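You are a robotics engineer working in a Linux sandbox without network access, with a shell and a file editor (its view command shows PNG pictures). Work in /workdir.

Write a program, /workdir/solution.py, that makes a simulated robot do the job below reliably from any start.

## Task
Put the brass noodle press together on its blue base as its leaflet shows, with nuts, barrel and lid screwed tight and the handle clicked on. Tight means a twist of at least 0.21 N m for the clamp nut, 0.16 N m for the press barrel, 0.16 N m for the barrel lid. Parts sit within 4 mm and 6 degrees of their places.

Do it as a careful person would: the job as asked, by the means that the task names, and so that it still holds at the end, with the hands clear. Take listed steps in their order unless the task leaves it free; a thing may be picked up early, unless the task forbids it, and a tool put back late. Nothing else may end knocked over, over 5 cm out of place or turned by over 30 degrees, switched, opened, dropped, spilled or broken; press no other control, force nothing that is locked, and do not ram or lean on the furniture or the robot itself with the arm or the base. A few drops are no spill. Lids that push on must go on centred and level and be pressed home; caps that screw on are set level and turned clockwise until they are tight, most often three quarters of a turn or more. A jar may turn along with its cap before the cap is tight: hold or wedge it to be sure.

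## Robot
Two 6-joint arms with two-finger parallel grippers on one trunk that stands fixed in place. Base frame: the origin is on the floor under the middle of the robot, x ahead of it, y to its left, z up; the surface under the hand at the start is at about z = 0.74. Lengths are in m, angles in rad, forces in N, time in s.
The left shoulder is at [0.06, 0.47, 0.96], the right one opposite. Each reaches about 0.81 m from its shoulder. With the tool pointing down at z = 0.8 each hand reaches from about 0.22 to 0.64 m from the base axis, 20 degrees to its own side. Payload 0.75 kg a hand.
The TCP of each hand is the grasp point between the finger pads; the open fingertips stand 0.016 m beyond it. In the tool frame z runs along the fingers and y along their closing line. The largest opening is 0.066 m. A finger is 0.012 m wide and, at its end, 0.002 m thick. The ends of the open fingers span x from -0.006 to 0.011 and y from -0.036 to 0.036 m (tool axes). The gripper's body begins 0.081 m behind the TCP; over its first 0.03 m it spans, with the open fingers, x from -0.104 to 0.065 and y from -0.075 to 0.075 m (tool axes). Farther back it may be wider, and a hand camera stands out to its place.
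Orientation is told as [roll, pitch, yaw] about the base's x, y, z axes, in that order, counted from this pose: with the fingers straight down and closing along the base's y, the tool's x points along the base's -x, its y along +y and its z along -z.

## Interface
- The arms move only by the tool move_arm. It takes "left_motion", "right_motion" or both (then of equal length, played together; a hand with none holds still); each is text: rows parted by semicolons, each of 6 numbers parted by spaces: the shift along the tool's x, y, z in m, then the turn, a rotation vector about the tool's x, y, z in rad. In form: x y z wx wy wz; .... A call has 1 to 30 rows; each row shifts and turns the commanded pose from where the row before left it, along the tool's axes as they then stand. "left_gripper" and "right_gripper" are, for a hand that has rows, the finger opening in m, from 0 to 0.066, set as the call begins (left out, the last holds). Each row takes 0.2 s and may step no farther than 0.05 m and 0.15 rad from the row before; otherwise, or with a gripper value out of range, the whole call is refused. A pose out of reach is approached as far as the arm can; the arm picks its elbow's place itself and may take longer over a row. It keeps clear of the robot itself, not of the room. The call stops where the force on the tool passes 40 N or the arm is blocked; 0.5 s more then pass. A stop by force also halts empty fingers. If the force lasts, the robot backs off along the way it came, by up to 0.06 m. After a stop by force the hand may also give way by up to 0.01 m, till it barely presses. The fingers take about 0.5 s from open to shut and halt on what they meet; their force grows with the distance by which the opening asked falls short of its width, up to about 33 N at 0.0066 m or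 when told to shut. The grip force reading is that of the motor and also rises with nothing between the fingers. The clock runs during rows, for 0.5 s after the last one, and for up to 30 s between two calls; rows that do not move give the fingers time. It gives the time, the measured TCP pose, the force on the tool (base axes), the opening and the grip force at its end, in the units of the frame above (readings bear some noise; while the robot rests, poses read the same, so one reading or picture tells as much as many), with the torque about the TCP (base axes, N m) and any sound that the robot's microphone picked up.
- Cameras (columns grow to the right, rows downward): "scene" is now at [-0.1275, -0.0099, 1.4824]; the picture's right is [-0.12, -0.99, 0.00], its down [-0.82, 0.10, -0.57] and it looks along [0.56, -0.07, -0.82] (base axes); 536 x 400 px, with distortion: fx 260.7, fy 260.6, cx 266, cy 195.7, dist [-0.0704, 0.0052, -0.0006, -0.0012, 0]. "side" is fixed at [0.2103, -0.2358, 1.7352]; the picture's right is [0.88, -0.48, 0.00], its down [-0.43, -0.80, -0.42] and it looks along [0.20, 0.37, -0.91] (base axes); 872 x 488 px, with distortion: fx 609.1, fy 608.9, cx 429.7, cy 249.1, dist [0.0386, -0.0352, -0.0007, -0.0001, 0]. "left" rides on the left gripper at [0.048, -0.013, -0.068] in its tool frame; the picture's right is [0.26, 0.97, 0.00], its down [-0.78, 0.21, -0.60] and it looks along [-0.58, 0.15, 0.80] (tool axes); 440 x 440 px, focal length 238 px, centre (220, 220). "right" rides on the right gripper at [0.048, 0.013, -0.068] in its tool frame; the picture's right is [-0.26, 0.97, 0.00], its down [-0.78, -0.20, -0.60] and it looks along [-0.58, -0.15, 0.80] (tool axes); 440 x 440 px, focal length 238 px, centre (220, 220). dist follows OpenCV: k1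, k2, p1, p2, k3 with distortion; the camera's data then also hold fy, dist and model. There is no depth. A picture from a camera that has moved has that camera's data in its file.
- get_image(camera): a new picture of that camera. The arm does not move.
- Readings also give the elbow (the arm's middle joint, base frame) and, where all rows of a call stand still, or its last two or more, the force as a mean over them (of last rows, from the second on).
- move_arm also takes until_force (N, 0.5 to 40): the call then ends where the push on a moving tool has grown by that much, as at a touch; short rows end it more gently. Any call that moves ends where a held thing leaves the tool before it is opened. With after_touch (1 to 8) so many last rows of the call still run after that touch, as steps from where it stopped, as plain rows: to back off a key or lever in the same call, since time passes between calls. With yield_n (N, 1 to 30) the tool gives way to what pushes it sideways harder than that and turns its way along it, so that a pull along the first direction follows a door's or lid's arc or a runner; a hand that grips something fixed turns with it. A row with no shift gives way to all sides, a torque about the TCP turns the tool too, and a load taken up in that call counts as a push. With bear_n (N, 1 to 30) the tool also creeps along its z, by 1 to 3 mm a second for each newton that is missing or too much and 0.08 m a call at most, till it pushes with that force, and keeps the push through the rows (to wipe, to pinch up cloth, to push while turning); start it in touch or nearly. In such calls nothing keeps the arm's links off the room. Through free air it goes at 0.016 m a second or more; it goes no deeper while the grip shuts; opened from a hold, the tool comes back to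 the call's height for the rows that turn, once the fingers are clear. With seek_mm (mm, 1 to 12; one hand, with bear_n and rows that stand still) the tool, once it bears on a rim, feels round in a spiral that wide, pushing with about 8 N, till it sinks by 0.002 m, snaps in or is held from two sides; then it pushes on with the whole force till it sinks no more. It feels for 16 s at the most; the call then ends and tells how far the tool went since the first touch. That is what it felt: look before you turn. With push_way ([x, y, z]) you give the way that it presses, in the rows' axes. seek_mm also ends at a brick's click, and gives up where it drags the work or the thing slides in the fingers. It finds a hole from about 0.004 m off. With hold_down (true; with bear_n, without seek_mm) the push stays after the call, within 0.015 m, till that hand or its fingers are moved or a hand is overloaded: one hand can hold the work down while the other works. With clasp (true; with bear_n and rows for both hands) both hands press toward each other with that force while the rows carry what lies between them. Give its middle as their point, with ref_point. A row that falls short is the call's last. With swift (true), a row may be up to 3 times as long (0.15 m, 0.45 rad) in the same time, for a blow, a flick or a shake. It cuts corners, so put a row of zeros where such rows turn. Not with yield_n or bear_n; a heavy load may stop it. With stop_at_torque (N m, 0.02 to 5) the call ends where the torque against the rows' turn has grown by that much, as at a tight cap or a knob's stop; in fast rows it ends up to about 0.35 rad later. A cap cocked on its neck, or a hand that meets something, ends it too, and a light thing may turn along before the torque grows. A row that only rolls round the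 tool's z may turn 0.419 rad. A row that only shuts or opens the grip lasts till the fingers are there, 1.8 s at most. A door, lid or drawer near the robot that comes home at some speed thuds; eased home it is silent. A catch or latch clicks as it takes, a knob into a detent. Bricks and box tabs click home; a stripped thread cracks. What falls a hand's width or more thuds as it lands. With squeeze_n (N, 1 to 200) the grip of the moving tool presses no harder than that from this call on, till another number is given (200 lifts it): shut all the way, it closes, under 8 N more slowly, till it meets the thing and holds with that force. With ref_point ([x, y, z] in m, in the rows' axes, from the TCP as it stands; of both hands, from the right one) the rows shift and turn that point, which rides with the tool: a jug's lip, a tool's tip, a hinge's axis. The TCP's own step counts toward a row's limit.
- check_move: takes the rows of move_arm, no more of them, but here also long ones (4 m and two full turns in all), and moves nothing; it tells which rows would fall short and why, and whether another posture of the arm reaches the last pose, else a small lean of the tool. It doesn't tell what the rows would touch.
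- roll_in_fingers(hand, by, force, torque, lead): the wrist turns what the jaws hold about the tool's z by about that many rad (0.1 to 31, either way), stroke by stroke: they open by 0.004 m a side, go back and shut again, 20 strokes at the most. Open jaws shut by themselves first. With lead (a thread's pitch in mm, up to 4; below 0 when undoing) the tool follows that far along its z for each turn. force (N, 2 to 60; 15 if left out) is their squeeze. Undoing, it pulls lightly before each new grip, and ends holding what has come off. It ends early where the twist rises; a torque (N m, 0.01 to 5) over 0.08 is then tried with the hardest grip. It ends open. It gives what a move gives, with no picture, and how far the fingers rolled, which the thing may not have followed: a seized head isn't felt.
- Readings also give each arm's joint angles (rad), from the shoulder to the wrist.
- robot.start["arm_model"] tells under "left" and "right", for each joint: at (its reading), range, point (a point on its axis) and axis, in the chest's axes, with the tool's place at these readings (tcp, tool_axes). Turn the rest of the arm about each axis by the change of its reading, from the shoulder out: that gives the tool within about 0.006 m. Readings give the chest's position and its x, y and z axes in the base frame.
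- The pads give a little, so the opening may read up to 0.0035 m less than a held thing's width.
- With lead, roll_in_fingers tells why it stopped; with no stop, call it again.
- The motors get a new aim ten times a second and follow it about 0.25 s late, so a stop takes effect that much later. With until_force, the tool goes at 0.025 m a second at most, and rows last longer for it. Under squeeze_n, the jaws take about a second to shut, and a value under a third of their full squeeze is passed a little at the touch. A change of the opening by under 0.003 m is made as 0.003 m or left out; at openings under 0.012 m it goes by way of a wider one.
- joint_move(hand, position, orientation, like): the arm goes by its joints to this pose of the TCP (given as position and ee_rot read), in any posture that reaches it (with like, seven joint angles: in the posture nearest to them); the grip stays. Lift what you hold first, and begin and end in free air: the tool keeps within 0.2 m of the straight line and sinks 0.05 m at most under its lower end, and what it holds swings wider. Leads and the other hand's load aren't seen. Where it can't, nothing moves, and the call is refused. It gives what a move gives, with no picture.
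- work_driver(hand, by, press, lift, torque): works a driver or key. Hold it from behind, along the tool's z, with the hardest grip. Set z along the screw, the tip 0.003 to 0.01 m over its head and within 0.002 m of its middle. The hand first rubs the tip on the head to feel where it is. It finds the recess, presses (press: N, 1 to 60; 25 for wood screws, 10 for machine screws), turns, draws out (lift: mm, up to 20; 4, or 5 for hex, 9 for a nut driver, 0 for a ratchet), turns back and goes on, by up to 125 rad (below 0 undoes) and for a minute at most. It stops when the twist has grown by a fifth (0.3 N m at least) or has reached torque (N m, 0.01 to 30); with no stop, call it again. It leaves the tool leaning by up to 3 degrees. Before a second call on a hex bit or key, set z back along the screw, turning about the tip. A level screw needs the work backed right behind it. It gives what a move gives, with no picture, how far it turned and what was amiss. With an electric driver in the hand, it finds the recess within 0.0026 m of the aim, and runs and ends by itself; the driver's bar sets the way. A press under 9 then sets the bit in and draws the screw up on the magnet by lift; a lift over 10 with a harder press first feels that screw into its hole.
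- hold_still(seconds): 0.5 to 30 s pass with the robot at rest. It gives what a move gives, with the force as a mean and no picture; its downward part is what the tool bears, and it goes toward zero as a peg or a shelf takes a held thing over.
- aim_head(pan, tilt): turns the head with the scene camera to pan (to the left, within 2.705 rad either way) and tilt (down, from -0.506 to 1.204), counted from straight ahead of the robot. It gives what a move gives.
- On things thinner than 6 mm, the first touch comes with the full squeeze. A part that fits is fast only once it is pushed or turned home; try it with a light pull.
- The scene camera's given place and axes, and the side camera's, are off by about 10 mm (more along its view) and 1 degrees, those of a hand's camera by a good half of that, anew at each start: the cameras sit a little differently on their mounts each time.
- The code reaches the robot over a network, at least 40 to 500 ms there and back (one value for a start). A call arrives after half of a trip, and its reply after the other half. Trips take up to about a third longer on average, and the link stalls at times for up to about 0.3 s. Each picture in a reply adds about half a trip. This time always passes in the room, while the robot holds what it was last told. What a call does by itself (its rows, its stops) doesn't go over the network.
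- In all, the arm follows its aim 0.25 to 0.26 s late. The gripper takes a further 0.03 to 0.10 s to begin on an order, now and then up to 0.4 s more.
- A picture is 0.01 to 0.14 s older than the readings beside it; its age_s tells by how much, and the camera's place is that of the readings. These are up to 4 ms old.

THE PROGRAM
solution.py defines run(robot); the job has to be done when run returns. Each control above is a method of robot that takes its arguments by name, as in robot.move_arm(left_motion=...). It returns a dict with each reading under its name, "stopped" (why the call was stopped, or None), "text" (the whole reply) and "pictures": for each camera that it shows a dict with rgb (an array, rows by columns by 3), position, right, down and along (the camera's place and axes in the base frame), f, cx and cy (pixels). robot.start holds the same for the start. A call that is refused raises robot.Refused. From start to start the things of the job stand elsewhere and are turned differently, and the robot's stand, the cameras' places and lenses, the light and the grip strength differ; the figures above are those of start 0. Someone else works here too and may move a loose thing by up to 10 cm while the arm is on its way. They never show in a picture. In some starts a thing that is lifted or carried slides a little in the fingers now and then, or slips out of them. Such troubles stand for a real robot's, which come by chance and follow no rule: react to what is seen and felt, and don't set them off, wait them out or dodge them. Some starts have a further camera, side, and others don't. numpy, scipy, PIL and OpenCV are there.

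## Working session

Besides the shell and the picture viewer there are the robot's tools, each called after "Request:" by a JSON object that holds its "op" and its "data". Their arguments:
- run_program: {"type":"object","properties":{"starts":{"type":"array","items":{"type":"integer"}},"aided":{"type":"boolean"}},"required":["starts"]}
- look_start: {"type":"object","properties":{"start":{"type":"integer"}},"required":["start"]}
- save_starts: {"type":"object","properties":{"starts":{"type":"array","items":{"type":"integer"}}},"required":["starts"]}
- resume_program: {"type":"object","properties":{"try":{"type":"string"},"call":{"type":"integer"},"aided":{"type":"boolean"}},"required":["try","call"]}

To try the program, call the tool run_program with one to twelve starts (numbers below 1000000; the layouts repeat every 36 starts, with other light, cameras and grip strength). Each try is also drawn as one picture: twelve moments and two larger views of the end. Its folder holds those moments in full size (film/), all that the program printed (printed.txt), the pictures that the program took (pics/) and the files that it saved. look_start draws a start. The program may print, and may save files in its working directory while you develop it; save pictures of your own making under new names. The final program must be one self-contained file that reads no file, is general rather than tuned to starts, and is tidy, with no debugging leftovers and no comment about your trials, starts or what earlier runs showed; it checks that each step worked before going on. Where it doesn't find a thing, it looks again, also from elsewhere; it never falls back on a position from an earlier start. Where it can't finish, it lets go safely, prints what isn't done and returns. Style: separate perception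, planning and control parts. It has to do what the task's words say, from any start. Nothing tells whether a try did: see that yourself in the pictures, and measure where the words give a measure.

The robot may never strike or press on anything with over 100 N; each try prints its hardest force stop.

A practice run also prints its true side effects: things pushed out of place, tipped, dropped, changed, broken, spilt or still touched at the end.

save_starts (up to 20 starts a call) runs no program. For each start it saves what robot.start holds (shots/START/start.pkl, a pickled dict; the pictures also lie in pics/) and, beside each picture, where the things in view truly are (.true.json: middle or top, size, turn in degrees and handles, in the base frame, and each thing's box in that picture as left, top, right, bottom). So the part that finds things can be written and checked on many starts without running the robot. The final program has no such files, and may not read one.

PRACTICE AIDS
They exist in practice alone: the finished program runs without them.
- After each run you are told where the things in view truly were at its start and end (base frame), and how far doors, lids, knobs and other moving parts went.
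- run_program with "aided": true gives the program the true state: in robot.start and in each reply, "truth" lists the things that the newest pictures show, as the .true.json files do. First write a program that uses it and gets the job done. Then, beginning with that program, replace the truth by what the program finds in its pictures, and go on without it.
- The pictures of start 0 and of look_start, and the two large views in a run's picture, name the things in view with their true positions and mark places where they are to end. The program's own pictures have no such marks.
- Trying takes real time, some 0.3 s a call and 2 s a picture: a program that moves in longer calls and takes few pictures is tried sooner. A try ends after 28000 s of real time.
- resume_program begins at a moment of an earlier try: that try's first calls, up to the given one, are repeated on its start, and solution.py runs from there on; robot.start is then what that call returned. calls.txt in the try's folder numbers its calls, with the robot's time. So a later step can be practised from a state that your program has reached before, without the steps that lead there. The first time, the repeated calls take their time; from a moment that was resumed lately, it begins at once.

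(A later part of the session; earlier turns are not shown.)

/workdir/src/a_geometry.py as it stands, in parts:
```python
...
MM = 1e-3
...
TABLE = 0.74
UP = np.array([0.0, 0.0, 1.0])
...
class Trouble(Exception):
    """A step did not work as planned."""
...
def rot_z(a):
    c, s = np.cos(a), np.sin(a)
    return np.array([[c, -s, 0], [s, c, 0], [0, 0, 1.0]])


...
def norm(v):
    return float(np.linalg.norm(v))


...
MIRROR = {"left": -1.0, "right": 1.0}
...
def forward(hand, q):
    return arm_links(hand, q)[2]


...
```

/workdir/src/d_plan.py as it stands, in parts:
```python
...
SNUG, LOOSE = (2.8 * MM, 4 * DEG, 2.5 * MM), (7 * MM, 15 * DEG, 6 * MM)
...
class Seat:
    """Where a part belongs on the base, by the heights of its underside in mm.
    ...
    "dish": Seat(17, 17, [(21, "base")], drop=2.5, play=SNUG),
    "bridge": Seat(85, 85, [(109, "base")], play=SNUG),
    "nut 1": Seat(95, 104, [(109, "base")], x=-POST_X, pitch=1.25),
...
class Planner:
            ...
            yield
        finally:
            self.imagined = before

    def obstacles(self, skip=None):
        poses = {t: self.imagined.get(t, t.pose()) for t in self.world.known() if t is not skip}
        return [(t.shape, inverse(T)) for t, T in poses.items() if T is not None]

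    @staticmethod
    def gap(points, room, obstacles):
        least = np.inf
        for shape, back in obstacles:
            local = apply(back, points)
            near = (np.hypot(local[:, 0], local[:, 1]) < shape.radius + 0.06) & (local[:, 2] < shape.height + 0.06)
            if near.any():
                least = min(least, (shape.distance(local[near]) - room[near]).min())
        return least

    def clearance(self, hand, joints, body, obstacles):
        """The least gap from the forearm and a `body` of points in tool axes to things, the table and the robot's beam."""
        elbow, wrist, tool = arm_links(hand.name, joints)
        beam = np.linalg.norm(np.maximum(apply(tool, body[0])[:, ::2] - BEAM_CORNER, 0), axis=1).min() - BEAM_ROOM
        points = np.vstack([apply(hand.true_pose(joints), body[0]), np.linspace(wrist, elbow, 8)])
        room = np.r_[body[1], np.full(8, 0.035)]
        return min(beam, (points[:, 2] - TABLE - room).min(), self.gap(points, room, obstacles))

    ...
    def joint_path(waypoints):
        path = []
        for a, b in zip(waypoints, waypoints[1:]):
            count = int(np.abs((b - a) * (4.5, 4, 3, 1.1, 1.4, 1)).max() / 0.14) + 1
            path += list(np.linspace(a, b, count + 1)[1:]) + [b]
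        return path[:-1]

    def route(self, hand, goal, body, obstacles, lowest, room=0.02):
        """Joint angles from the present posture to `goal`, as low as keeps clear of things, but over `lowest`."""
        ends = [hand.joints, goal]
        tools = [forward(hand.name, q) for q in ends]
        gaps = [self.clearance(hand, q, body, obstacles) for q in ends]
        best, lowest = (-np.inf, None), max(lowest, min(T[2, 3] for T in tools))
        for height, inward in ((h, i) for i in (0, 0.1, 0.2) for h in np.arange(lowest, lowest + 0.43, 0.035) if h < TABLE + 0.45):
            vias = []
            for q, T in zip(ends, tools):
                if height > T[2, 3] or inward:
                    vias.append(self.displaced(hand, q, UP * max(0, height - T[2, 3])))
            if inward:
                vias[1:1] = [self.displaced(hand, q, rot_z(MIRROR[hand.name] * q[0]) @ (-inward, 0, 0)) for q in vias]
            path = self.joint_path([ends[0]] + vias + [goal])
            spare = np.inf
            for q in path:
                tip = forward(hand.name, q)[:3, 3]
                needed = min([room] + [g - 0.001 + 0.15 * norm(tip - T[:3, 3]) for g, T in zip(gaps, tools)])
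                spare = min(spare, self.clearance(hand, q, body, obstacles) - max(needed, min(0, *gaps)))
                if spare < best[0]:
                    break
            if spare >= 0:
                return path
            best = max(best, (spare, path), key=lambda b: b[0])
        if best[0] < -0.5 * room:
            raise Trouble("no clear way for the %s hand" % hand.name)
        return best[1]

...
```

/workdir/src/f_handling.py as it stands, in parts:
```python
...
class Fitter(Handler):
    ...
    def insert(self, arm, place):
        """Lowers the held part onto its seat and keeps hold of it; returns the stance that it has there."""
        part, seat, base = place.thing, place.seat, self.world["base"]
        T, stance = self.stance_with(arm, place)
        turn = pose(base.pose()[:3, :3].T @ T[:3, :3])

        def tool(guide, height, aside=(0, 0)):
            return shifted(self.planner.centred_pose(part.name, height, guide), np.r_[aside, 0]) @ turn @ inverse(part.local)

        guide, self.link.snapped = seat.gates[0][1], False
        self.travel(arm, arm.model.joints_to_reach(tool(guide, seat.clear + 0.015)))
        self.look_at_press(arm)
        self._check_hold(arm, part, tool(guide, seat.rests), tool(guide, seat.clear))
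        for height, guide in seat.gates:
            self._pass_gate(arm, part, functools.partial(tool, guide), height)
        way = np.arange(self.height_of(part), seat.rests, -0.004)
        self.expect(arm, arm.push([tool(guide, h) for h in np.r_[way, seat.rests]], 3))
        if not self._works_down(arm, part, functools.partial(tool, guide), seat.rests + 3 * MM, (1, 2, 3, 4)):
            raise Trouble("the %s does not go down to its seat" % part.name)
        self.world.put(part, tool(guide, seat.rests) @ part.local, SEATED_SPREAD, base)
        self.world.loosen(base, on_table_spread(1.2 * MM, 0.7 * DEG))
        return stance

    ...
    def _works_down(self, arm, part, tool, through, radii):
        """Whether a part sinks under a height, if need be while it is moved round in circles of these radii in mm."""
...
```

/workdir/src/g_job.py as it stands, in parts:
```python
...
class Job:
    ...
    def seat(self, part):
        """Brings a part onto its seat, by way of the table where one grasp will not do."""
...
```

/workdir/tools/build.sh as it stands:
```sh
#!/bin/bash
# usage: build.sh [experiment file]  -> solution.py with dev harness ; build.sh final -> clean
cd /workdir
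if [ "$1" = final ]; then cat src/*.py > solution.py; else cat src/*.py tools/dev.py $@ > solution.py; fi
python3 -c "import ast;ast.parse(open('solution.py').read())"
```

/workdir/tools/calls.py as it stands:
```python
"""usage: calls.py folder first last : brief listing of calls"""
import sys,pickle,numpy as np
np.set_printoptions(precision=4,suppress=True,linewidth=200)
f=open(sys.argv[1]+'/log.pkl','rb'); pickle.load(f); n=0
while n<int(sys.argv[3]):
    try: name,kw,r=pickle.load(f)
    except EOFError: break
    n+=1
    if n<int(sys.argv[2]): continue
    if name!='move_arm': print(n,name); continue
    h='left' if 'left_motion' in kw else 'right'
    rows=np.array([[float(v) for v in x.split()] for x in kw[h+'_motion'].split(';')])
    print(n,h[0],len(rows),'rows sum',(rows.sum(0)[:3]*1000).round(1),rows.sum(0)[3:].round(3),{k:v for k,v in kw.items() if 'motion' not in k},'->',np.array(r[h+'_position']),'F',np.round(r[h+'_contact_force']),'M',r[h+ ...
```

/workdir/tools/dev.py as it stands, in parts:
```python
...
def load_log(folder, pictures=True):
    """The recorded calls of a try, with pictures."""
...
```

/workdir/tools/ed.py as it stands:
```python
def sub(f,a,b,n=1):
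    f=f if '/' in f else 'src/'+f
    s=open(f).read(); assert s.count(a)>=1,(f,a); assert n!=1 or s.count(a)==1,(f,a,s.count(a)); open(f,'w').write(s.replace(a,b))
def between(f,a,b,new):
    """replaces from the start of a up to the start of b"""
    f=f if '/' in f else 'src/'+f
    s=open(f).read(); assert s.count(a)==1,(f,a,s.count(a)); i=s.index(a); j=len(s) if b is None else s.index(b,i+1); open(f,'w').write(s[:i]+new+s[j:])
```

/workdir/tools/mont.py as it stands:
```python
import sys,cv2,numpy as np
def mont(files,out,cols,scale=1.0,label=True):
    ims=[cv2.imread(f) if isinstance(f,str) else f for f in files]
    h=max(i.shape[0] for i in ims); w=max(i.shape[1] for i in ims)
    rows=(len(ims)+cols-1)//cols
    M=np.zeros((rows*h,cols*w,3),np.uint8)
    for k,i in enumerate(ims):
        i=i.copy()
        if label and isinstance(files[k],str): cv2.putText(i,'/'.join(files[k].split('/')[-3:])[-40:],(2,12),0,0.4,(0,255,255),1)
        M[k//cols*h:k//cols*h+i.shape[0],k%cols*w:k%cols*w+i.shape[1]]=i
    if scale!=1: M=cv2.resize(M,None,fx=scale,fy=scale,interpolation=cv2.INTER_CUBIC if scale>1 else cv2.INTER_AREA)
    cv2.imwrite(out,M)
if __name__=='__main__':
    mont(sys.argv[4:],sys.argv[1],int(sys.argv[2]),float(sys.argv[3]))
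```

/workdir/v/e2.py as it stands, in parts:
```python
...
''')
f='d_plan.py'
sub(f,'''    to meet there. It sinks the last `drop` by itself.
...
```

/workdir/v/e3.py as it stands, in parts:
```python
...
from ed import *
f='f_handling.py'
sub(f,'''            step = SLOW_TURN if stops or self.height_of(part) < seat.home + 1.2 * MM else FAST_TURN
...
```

```bash
cd /workdir && grep -n "fit handle" runs/022_start75/dev.txt | head -3; L=$(grep -n "fit handle" runs/022_start75/dev.txt | head -1 | cut -d: -f1); sed -n "$L,$((L+22))p" runs/022_start75/dev.txt | cut -c1-220; for s in 143 73 75 77; do echo == $s; grep "TROUBLE\|!!\|SHIFT\|CRASH" runs/022_start$s/dev.txt | grep -v "torque grew" | head -8 | cut -c1-200; grep "after _works_down" runs/022_start$s/dev.txt | grep -v "True ()" | grep -v "True (1, 2, 3, 4)" | cut -c1-200; grep -A1 "check_seat handle" runs/022_start$s/dev.txt | grep "  seat"; done
```

```text
432:628 t1581 fit handle 
445:643 t1609 fit handle 
466:677 t1711 fit handle 
628 t1581 fit handle 
628 t1581  find_missing 
628 t1581  pick move(handle right c1.1 tilt15 ->seat) 
628 t1581   approach move(handle right c1.1 tilt15 ->seat) 0.035 
631        look r 0.2deg 0.5mm ha:0.63
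639        look r 0.0deg 0.0mm ha*0.72
639 t1600  insert right 
   !! [640] heard: thud, thud, thud
   !! [640] stopped in row 6 (right hand): the held thing left the tool; the commanded pose is now the measured one
640    TROUBLE in insert the handle slipped out of the fingers w0.0 F[1 2 0] M-0.03
640   TROUBLE in fit the handle slipped out of the fingers 
640 t1604 clear_hands 
640 t1604  let_go right w0.0 F[1 2 0] M-0.03
643 t1609 fit handle 
643 t1609  find_missing 
645        look r 0.1deg 0.2mm ba:0.76 di:0.56 br:0.69 nu1:0.55 nu2:0.61 ba:0.66 pl:0.66 li:0.73
647        look r 0.1deg 0.6mm ba:0.64 br:0.77 nu1:0.50
649        look r 0.2deg 0.3mm ba:0.75 br:0.79 nu1:0.58
649 t1622   find_on_press handle 
651        look r 0.0deg 0.1mm
653        look r 0.0deg 0.0mm
655        look r 0.1deg 0.6mm ba:0.72 di:0.65 br:0.65 nu1:0.52 nu2:0.68 ba:0.70 pl:0.82 li:0.67
657        look r 0.1deg 0.3mm
== 143
          SHIFT HAND [-0.3 -3.3 -1. ]
          SHIFT HAND [ 0.9  3.9 -2.8]
723     TROUBLE in approach the lid is not where it was 
723    TROUBLE in pick the lid is not where it was 
723   TROUBLE in fit the lid is not where it was 
          SHIFT HAND [-0.7 -0.  -3.9]
          SHIFT HAND [0.3 0.5 2.2]
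   !! [915] heard: snap
      after _works_down w1.5 F[-7  6  5] M-0.06 dish[-0.7 -0.9 20.3] lean[-0.4  0.6] False ()
      after _works_down w1.5 F[-4  3  4] M-0.08 dish[-1.5 -1.  18.3] lean[0.2 0.5] True (1, 2)
      seat -0.04 handle[ -0.2  -1.4 224.7] lean[-0.   0.3] 0.60 turn 3.8
      seat 0.07 handle[  0.1  -1.  224.4] lean[-0.5  0.7] 0.63 turn 5.2
      seat 0.09 handle[ -1.1  -0.4 224.6] lean[-0.4  0.3] 0.64 turn 1.3
== 73
   !! [676] heard: snap
      after _works_down w1.4 F[ 3 -4  8] M0.03 dish[-1.9 -1.8 21.1] lean[0.4 1.3] False ()
      after _works_down w1.2 F[  9 -12   1] M0.13 dish[-2.2 -2.9 20.5] lean[0.2 0.2] True (1, 2)
      seat -0.12 handle[  1.2   2.1 224.5] lean[ 0.9 -0. ] 0.69 turn -1.3
      seat 0.16 handle[  1.3   2.  224.2] lean[0.5 0.2] 0.63 turn -1.4
== 75
120    TROUBLE in insert the bridge does not go down to its seat w57.4 F[ 10 -11   1] M-0.01 bridge[ 0.4 -1.4 89.1] lean[-0.7  0. ]
120   TROUBLE in fit the bridge does not go down to its seat 
   !! [640] heard: thud, thud, thud
   !! [640] stopped in row 6 (right hand): the held thing left the tool; the commanded pose is now the measured one
640    TROUBLE in insert the handle slipped out of the fingers w0.0 F[1 2 0] M-0.03
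640   TROUBLE in fit the handle slipped out of the fingers 
676    TROUBLE in find_missing the handle is not to be found 
676   TROUBLE in fit the handle is not to be found 
      after _works_down w57.4 F[ 10 -11   1] M-0.01 bridge[ 0.4 -1.4 89.1] lean[-0.7  0. ] False (1, 2, 3, 4)
== 77
90     TROUBLE in approach the bridge is not where it was 
90    TROUBLE in pick the bridge is not where it was 
90   TROUBLE in fit the bridge is not where it was 
          SHIFT HAND [1.5 2.8 4. ]
   !! [839] heard: snap
      after _works_down w1.3 F[ 3 -2  6] M-0.03 dish[-0.  -1.  19.6] lean[-0.5  0. ] False ()
      after _works_down w1.3 F[ 10 -10   1] M0.04 dish[-0.4 -1.6 19.3] lean[-0.4  0.2] True (1, 2)
      after _works_down w39.8 F[-4 -5  5] M-0.01 die[  0.9   0.1 100.9] lean[-0.3 -0.3] False ()
      after _works_down w39.8 F[13 16 -5] M-0.03 die[-0.2 -1.2 98.1] lean[-1.1 -0.6] True (1, 2)
      seat -0.03 handle[  0.5  -2.2 223.6] lean[-0.5 -0.2] 0.78 turn 5.6
      seat 0.08 handle[  0.8  -2.9 224.3] lean[-0.7 -0.1] 0.67 turn 6.3
      seat 0.09 handle[  0.6  -2.6 224.9] lean[-0.1  0.3] 0.65 turn 0.5
```

```bash
cd /workdir && python3 tools/calls.py runs/022_start75 628 642 | cut -c1-260; python3 - <<'EOF'
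import glob,sys
exec(''.join(open(f).read() for f in sorted(glob.glob('/workdir/src/*.py')))+open('/workdir/tools/dev.py').read())
start,calls=load_log('runs/022_start75',False)
n,k,r=calls[639]
print(k); print(r['text'])
EOF
python3 tools/mont.py v/m.png 2 1 runs/022_start75/ov0631.jpg runs/022_start75/ov0639.jpg
```

```text
628 r 3 rows sum [  0.7   3.4 -30. ] [-0.001 -0.005 -0.004] {} -> [ 0.461  -0.0946  0.9733] F [-13. -13.  -5.] M -0.04 w 0.0661 q   
629 r 30 rows sum [-140.    45.3  156.2] [ 0.03  -0.286  0.296] {'right_gripper': 0.046} -> [ 0.3206 -0.2159  0.845 ] F [2. 1. 3.] M -0.07 w 0.0459 q   
630 r 2 rows sum [ 4.6 -0.5 40.6] [-0.001  0.     0.   ] {'right_gripper': 0.046} -> [ 0.3174 -0.2201  0.8046] F [1. 2. 2.] M -0.01 w 0.0459 q   
631 get_image
632 r 1 rows sum [-2.2 -1.8 -6.7] [0.014 0.016 0.013] {} -> [ 0.3148 -0.2215  0.8032] F [ 6.  4. -3.] M 0.14 w 0.0459 q   
633 r 1 rows sum [-0.7 -0.7 -0.5] [ 0.002 -0.    -0.01 ] {} -> [ 0.3144 -0.2211  0.8039] F [ 7.  5. -2.] M -0.03 w 0.0459 q   
634 r 5 rows sum [ 6.9 -2.9 40. ] [-0.006 -0.018 -0.01 ] {} -> [ 0.3142 -0.2207  0.7711] F [2. 1. 2.] M -0.04 w 0.0459 q   
635 r 1 rows sum [ 2.9 -2.6 -1.3] [0.003 0.004 0.007] {} -> [ 0.3118 -0.2212  0.7684] F [-4. -6.  1.] M 0.07 w 0.0459 q   
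636 r 1 rows sum [ 1.6 -0.1 -3.5] [0.006 0.008 0.003] {} -> [ 0.3129 -0.2202  0.7688] F [-4. -4. -0.] M 0.06 w 0.0459 q   
637 r 3 rows sum [0. 0. 0.] [0. 0. 0.] {'right_gripper': 0.0} -> [ 0.3131 -0.2199  0.7689] F [-2. -2.  0.] M 0.04 w 0.0266 q   
638 r 3 rows sum [ -6.1   3.4 -33.5] [0.002 0.009 0.002] {} -> [ 0.3117 -0.2211  0.7968] F [-1. -0. -5.] M -0.03 w 0.0266 q   
639 get_image
640 r 30 rows sum [ -44.2 -132.6 -243.8] [ 0.379 -0.033  2.221] {} -> [ 0.3255 -0.2062  0.9301] F [1. 2. 0.] M -0.03 w 0.0 q  stopped in row 6 (right hand): the held thing left the tool; the commanded pose is now the measured one thud, thud, thud
641 r 1 rows sum [0. 0. 0.] [0. 0. 0.] {} -> [ 0.3255 -0.2062  0.9301] F [2. 3. 1.] M -0.04 w 0.0 q   
642 r 3 rows sum [0. 0. 0.] [0. 0. 0.] {'right_gripper': 0.046} -> [ 0.3249 -0.2065  0.9304] F [-0. -0.  0.] M 0.03 w 0.0456 q   
{'right_motion': '-0.00079 -0.00157 -0.02211 -0.00093 -0.00510 0.00299; -0.00143 -0.00075 -0.02404 0.00106 0.00033 -0.00069; -0.00284 0.00009 -0.02424 0.00086 0.00028 -0.00062; -0.00425 0.00096 -0.02432 0.00060 0.00025 -0.00058; -0.00567 0.00186 -0.02428 0.00030 0.00025 -0.00055; -0.00708 0.00277 -0.02413 -0.00001 0.00024 -0.00050; -0.00848 0.00368 -0.02386 -0.00033 0.00024 -0.00044; -0.00985 0.00460 -0.02347 -0.00065 0.00024 -0.00036; -0.01121 0.00551 -0.02296 -0.00096 0.00023 -0.00026; -0.01252 0.00642 -0.02234 -0.00127 0.00022 -0.00014; 0.00037 -0.00024 0.00253 -0.00307 -0.00658 -0.00276; 0.00754 -0.00353 -0.00053 0.00606 0.01053 0.07262; 0.00727 -0.00407 -0.00043 0.00606 0.01053 0.07262; 0.01079 -0.00761 -0.00364 0.01955 0.02280 0.14037; 0.00946 -0.00913 -0.00316 0.02240 0.01996 0.13980; 0.00799 -0.01035 -0.00269 0.02490 0.01671 0.13952; 0.00636 -0.01131 -0.00223 0.02694 0.01314 0.13927; 0.00470 -0.01197 -0.00178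 0.02848 0.00929 0.13924; 0.00298 -0.01235 -0.00135 0.02949 0.00526 0.13925; 0.00125 -0.01248 -0.00092 0.02992 0.00113 0.13926; -0.00045 -0.01234 -0.00051 0.02978 -0.00302 0.13927; -0.00209 -0.01194 -0.00011 0.02907 -0.00710 0.13927; -0.00363 -0.01132 0.00027 0.02780 -0.01105 0.13928; -0.00502 -0.01048 0.00064 0.02600 -0.01478 0.13929; -0.00624 -0.00946 0.00098 0.02370 -0.01823 0.13929; -0.00727 -0.00830 0.00131 0.02095 -0.02132 0.13930; -0.00809 -0.00702 0.00161 0.01780 -0.02400 0.13930; -0.00868 -0.00567 0.00190 0.01430 -0.02622 0.13931; 0.00025 0.00170 -0.00201 -0.00120 -0.00107 -0.00527; 0.00244 0.00168 0.00208 0.00139 -0.00574 -0.00560'}
time_s: 1604.4
left_position: [0.2793, 0.4374, 1.1538]
left_ee_rot: [0.004, -0.152, -0.153]
left_contact_force: [0.4, 0.2, -0.3]
left_torque: [0.03, -0.02, 0.01]
left_width: 0.0661
left_grip_force: 0.1
left_joint angles: [0.15, -0.499, 0.0, 1.731, -0.002, 1.758, -0.003]
left_elbow: [-0.0299, 0.484, 1.252]
right_position: [0.3255, -0.2062, 0.9301]
right_ee_rot: [0.101, -0.265, -2.918]
right_contact_force: [1.3, 2.5, 0.4]
right_torque: [-0.06, 0.03, -0.03]
right_width: 0.0
right_grip_force: 25.6
right_joint angles: [0.757, 0.311, 0.0, 1.618, 0.045, 1.492, -2.632]
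right_elbow: [0.1681, -0.368, 1.227]
right joints allow a turn about the tool's z of: [5.585, -0.349]
chest position: [0.0001, -0.0002, 0.9601]
chest axes: [[1.0, 0.0, 0.0], [0.0, 1.0, 0.0], [0.0, 0.0, 1.0]]
head pan, tilt: [0.0, 0.85]
heard: thud, thud, thud
stopped in row 6 (right hand): the held thing left the tool; the commanded pose is now the measured one
```

View /workdir/runs/022_start75/film.png

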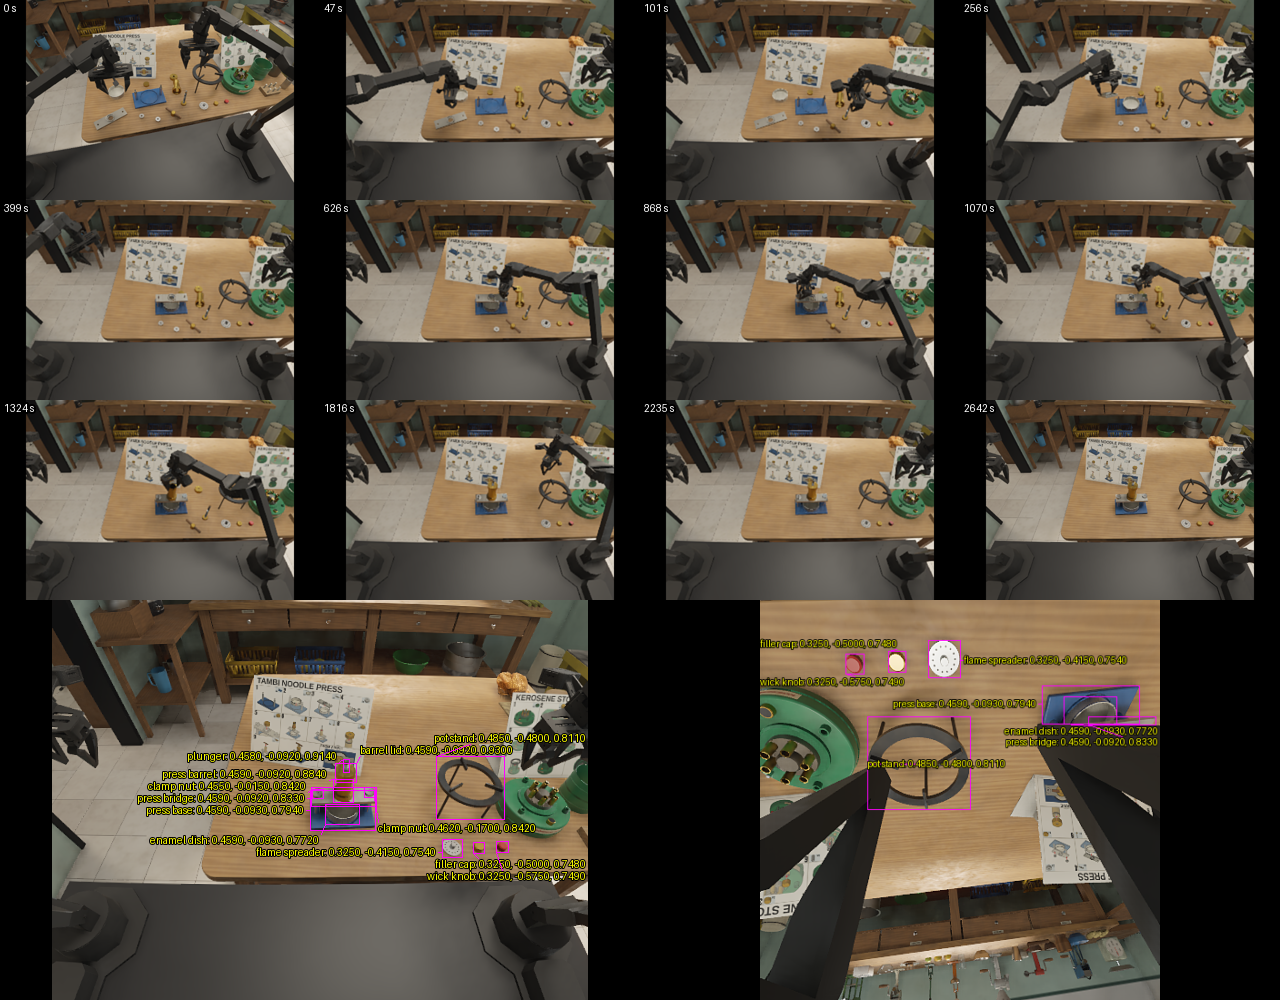

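```bash
cd /workdir && python3 tools/mont.py v/m.png 2 1.5 runs/022_start75/ov0631.jpg runs/022_start75/ov0639.jpg; grep -c "" runs/022_start75/dev.txt; grep -h "left the tool\|slipped out" runs/0*/dev.txt | grep -v "TROUBLE in fit" | cut -c1-150; grep -l "left the tool" runs/0*/dev.txt
```

```text
636
448     TROUBLE in approach the barrel slipped out of the fingers 
448    TROUBLE in pick the barrel slipped out of the fingers 
   !! [300] stopped in row 23 (left hand): the held thing left the tool; the commanded pose is now the measured one
   !! [338] stopped in row 4 (left hand): the held thing left the tool; the commanded pose is now the measured one
338    TROUBLE in insert the die slipped out of the fingers w0.0 F[-2  5  0] M0.05
   !! [493] stopped in row 6 (right hand): the held thing left the tool; the commanded pose is now the measured one
493    TROUBLE in insert the die slipped out of the fingers w0.0 F[6 9 1] M0.15
591    TROUBLE in inspect the barrel slipped out of the fingers w61.9 F[ 0  0 -4] M-0.05 barrel[-0.4  0.1  0.5] lean[ 0. -0.]
   !! [192] stopped in row 1 (right hand): the held thing left the tool; the commanded pose is now the measured one
   !! [356] stopped in row 18 (left hand): the held thing left the tool; the commanded pose is now the measured one
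   !! [670] stopped in row 11 (right hand): the held thing left the tool; the commanded pose is now the measured one
   !! [671] stopped in row 1 (right hand): the held thing left the tool; the commanded pose is now the measured one
   !! [418] stopped in row 20 (left hand): the held thing left the tool; the commanded pose is now the measured one
   !! [1076] stopped in row 8 (left hand): the held thing left the tool; the commanded pose is now the measured one
1076    TROUBLE in put_down the handle slipped out of the fingers w0.0 F[ 5 -3  1] M-0.04
   !! [640] stopped in row 6 (right hand): the held thing left the tool; the commanded pose is now the measured one
640    TROUBLE in insert the handle slipped out of the fingers w0.0 F[1 2 0] M-0.03
runs/018_start21/dev.txt
runs/019_start118/dev.txt
runs/019_start126/dev.txt
runs/019_start2/dev.txt
runs/020_start118/dev.txt
runs/020_start122/dev.txt
runs/020_start143/dev.txt
runs/022_start75/dev.txt
```

View /workdir/v/m.png

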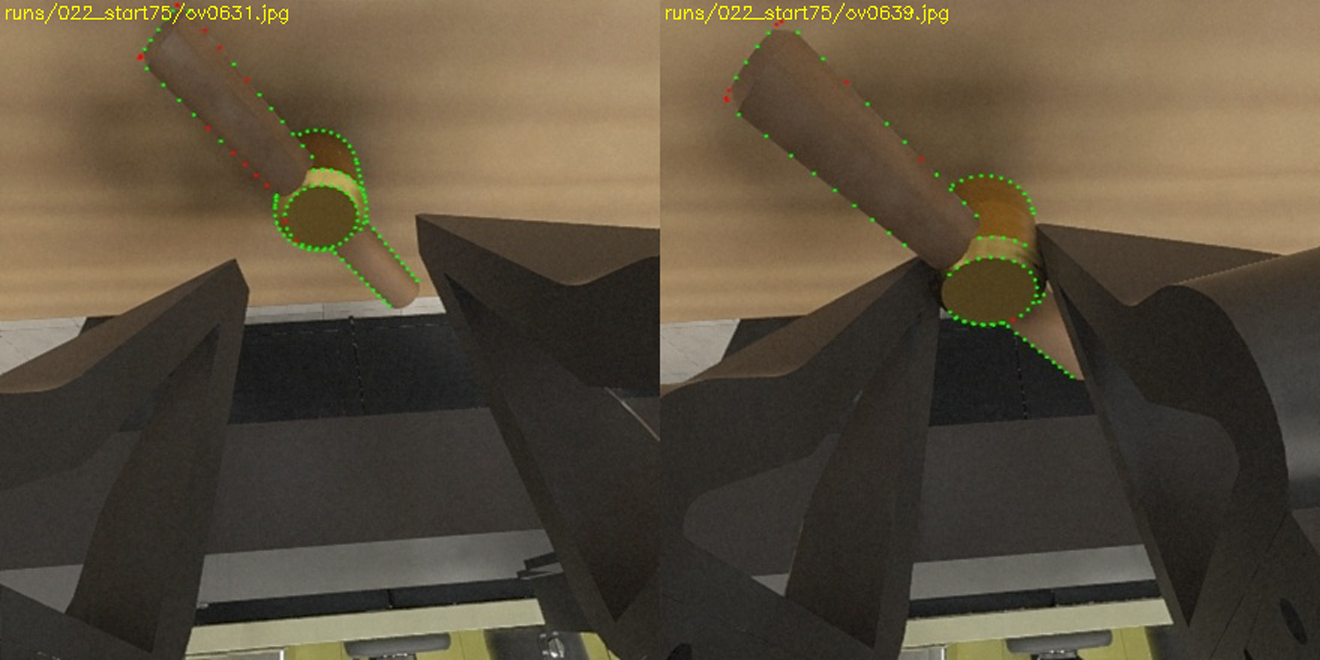

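```bash
cd /workdir && cat > v/e5.py <<'EOF'
import sys; sys.path.insert(0,'tools')
from ed import *
f='d_plan.py'
sub(f,'Seat(85, 85, [(109, "base")], play=SNUG)','Seat(85, 85, [(109, "base")], drop=4, play=SNUG)')
between(f,'''    def route(self''','''    @staticmethod
    def displaced''','''    def detours(self, hand, ends, lowest):
        """Ways between two postures by their via points: low ones first, then those drawn in to the shoulder."""
        start, goal = (forward(hand.name, q)[2, 3] for q in ends)
        heights = np.arange(max(lowest, min(start, goal)), TABLE + 0.45, 0.035)
        for inward, height in itertools.product((0, 0.1, 0.2), heights if len(heights) else [min(start, goal)]):
            for second in sorted({height, max(height, goal + 0.035)}):
                vias = [self.displaced(hand, q, UP * max(0, rise))
                        for q, rise in zip(ends, (height - start, second - goal)) if rise > 0 or inward]
                if inward:
                    vias[1:1] = [self.displaced(hand, q, rot_z(MIRROR[hand.name] * q[0]) @ (-inward, 0, 0)) for q in vias]
                yield vias

    def route(self, hand, goal, body, obstacles, lowest, room=0.02):
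        """Joint angles from the present posture to `goal`, as low as keeps clear of things, but over `lowest`."""
        ends, best = [hand.joints, goal], (-np.inf, None)
        end_gaps = [(self.clearance(hand, q, body, obstacles), forward(hand.name, q)[:3, 3]) for q in ends]
        floor = min([0] + [gap for gap, _ in end_gaps])
        for vias in self.detours(hand, ends, lowest):
            path, spare = self.joint_path([ends[0]] + vias + [goal]), np.inf
            for q in path:
                tip = forward(hand.name, q)[:3, 3]
                needed = min([room] + [gap - 0.001 + 0.15 * norm(tip - end) for gap, end in end_gaps])
                spare = min(spare, self.clearance(hand, q, body, obstacles) - max(needed, floor))
                if spare < best[0]:
                    break
            if spare >= 0:
                return path
            best = max(best, (spare, path), key=lambda b: b[0])
        if best[0] < -0.5 * room:
            raise Trouble("no clear way for the %s hand" % hand.name)
        return best[1]

''')
f='f_handling.py'
sub(f,'''        if not self._works_down(arm, part, functools.partial(tool, guide), seat.rests + 3 * MM, (1, 2, 3, 4)):''','''        through = seat.rests + max(3 * MM, 2 * MM + seat.drop)
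        if not self._works_down(arm, part, functools.partial(tool, guide), through, (1, 2, 3, 4)):''')
EOF
python3 v/e5.py; tools/build.sh exp/full.py
```

```text
(no output)
```

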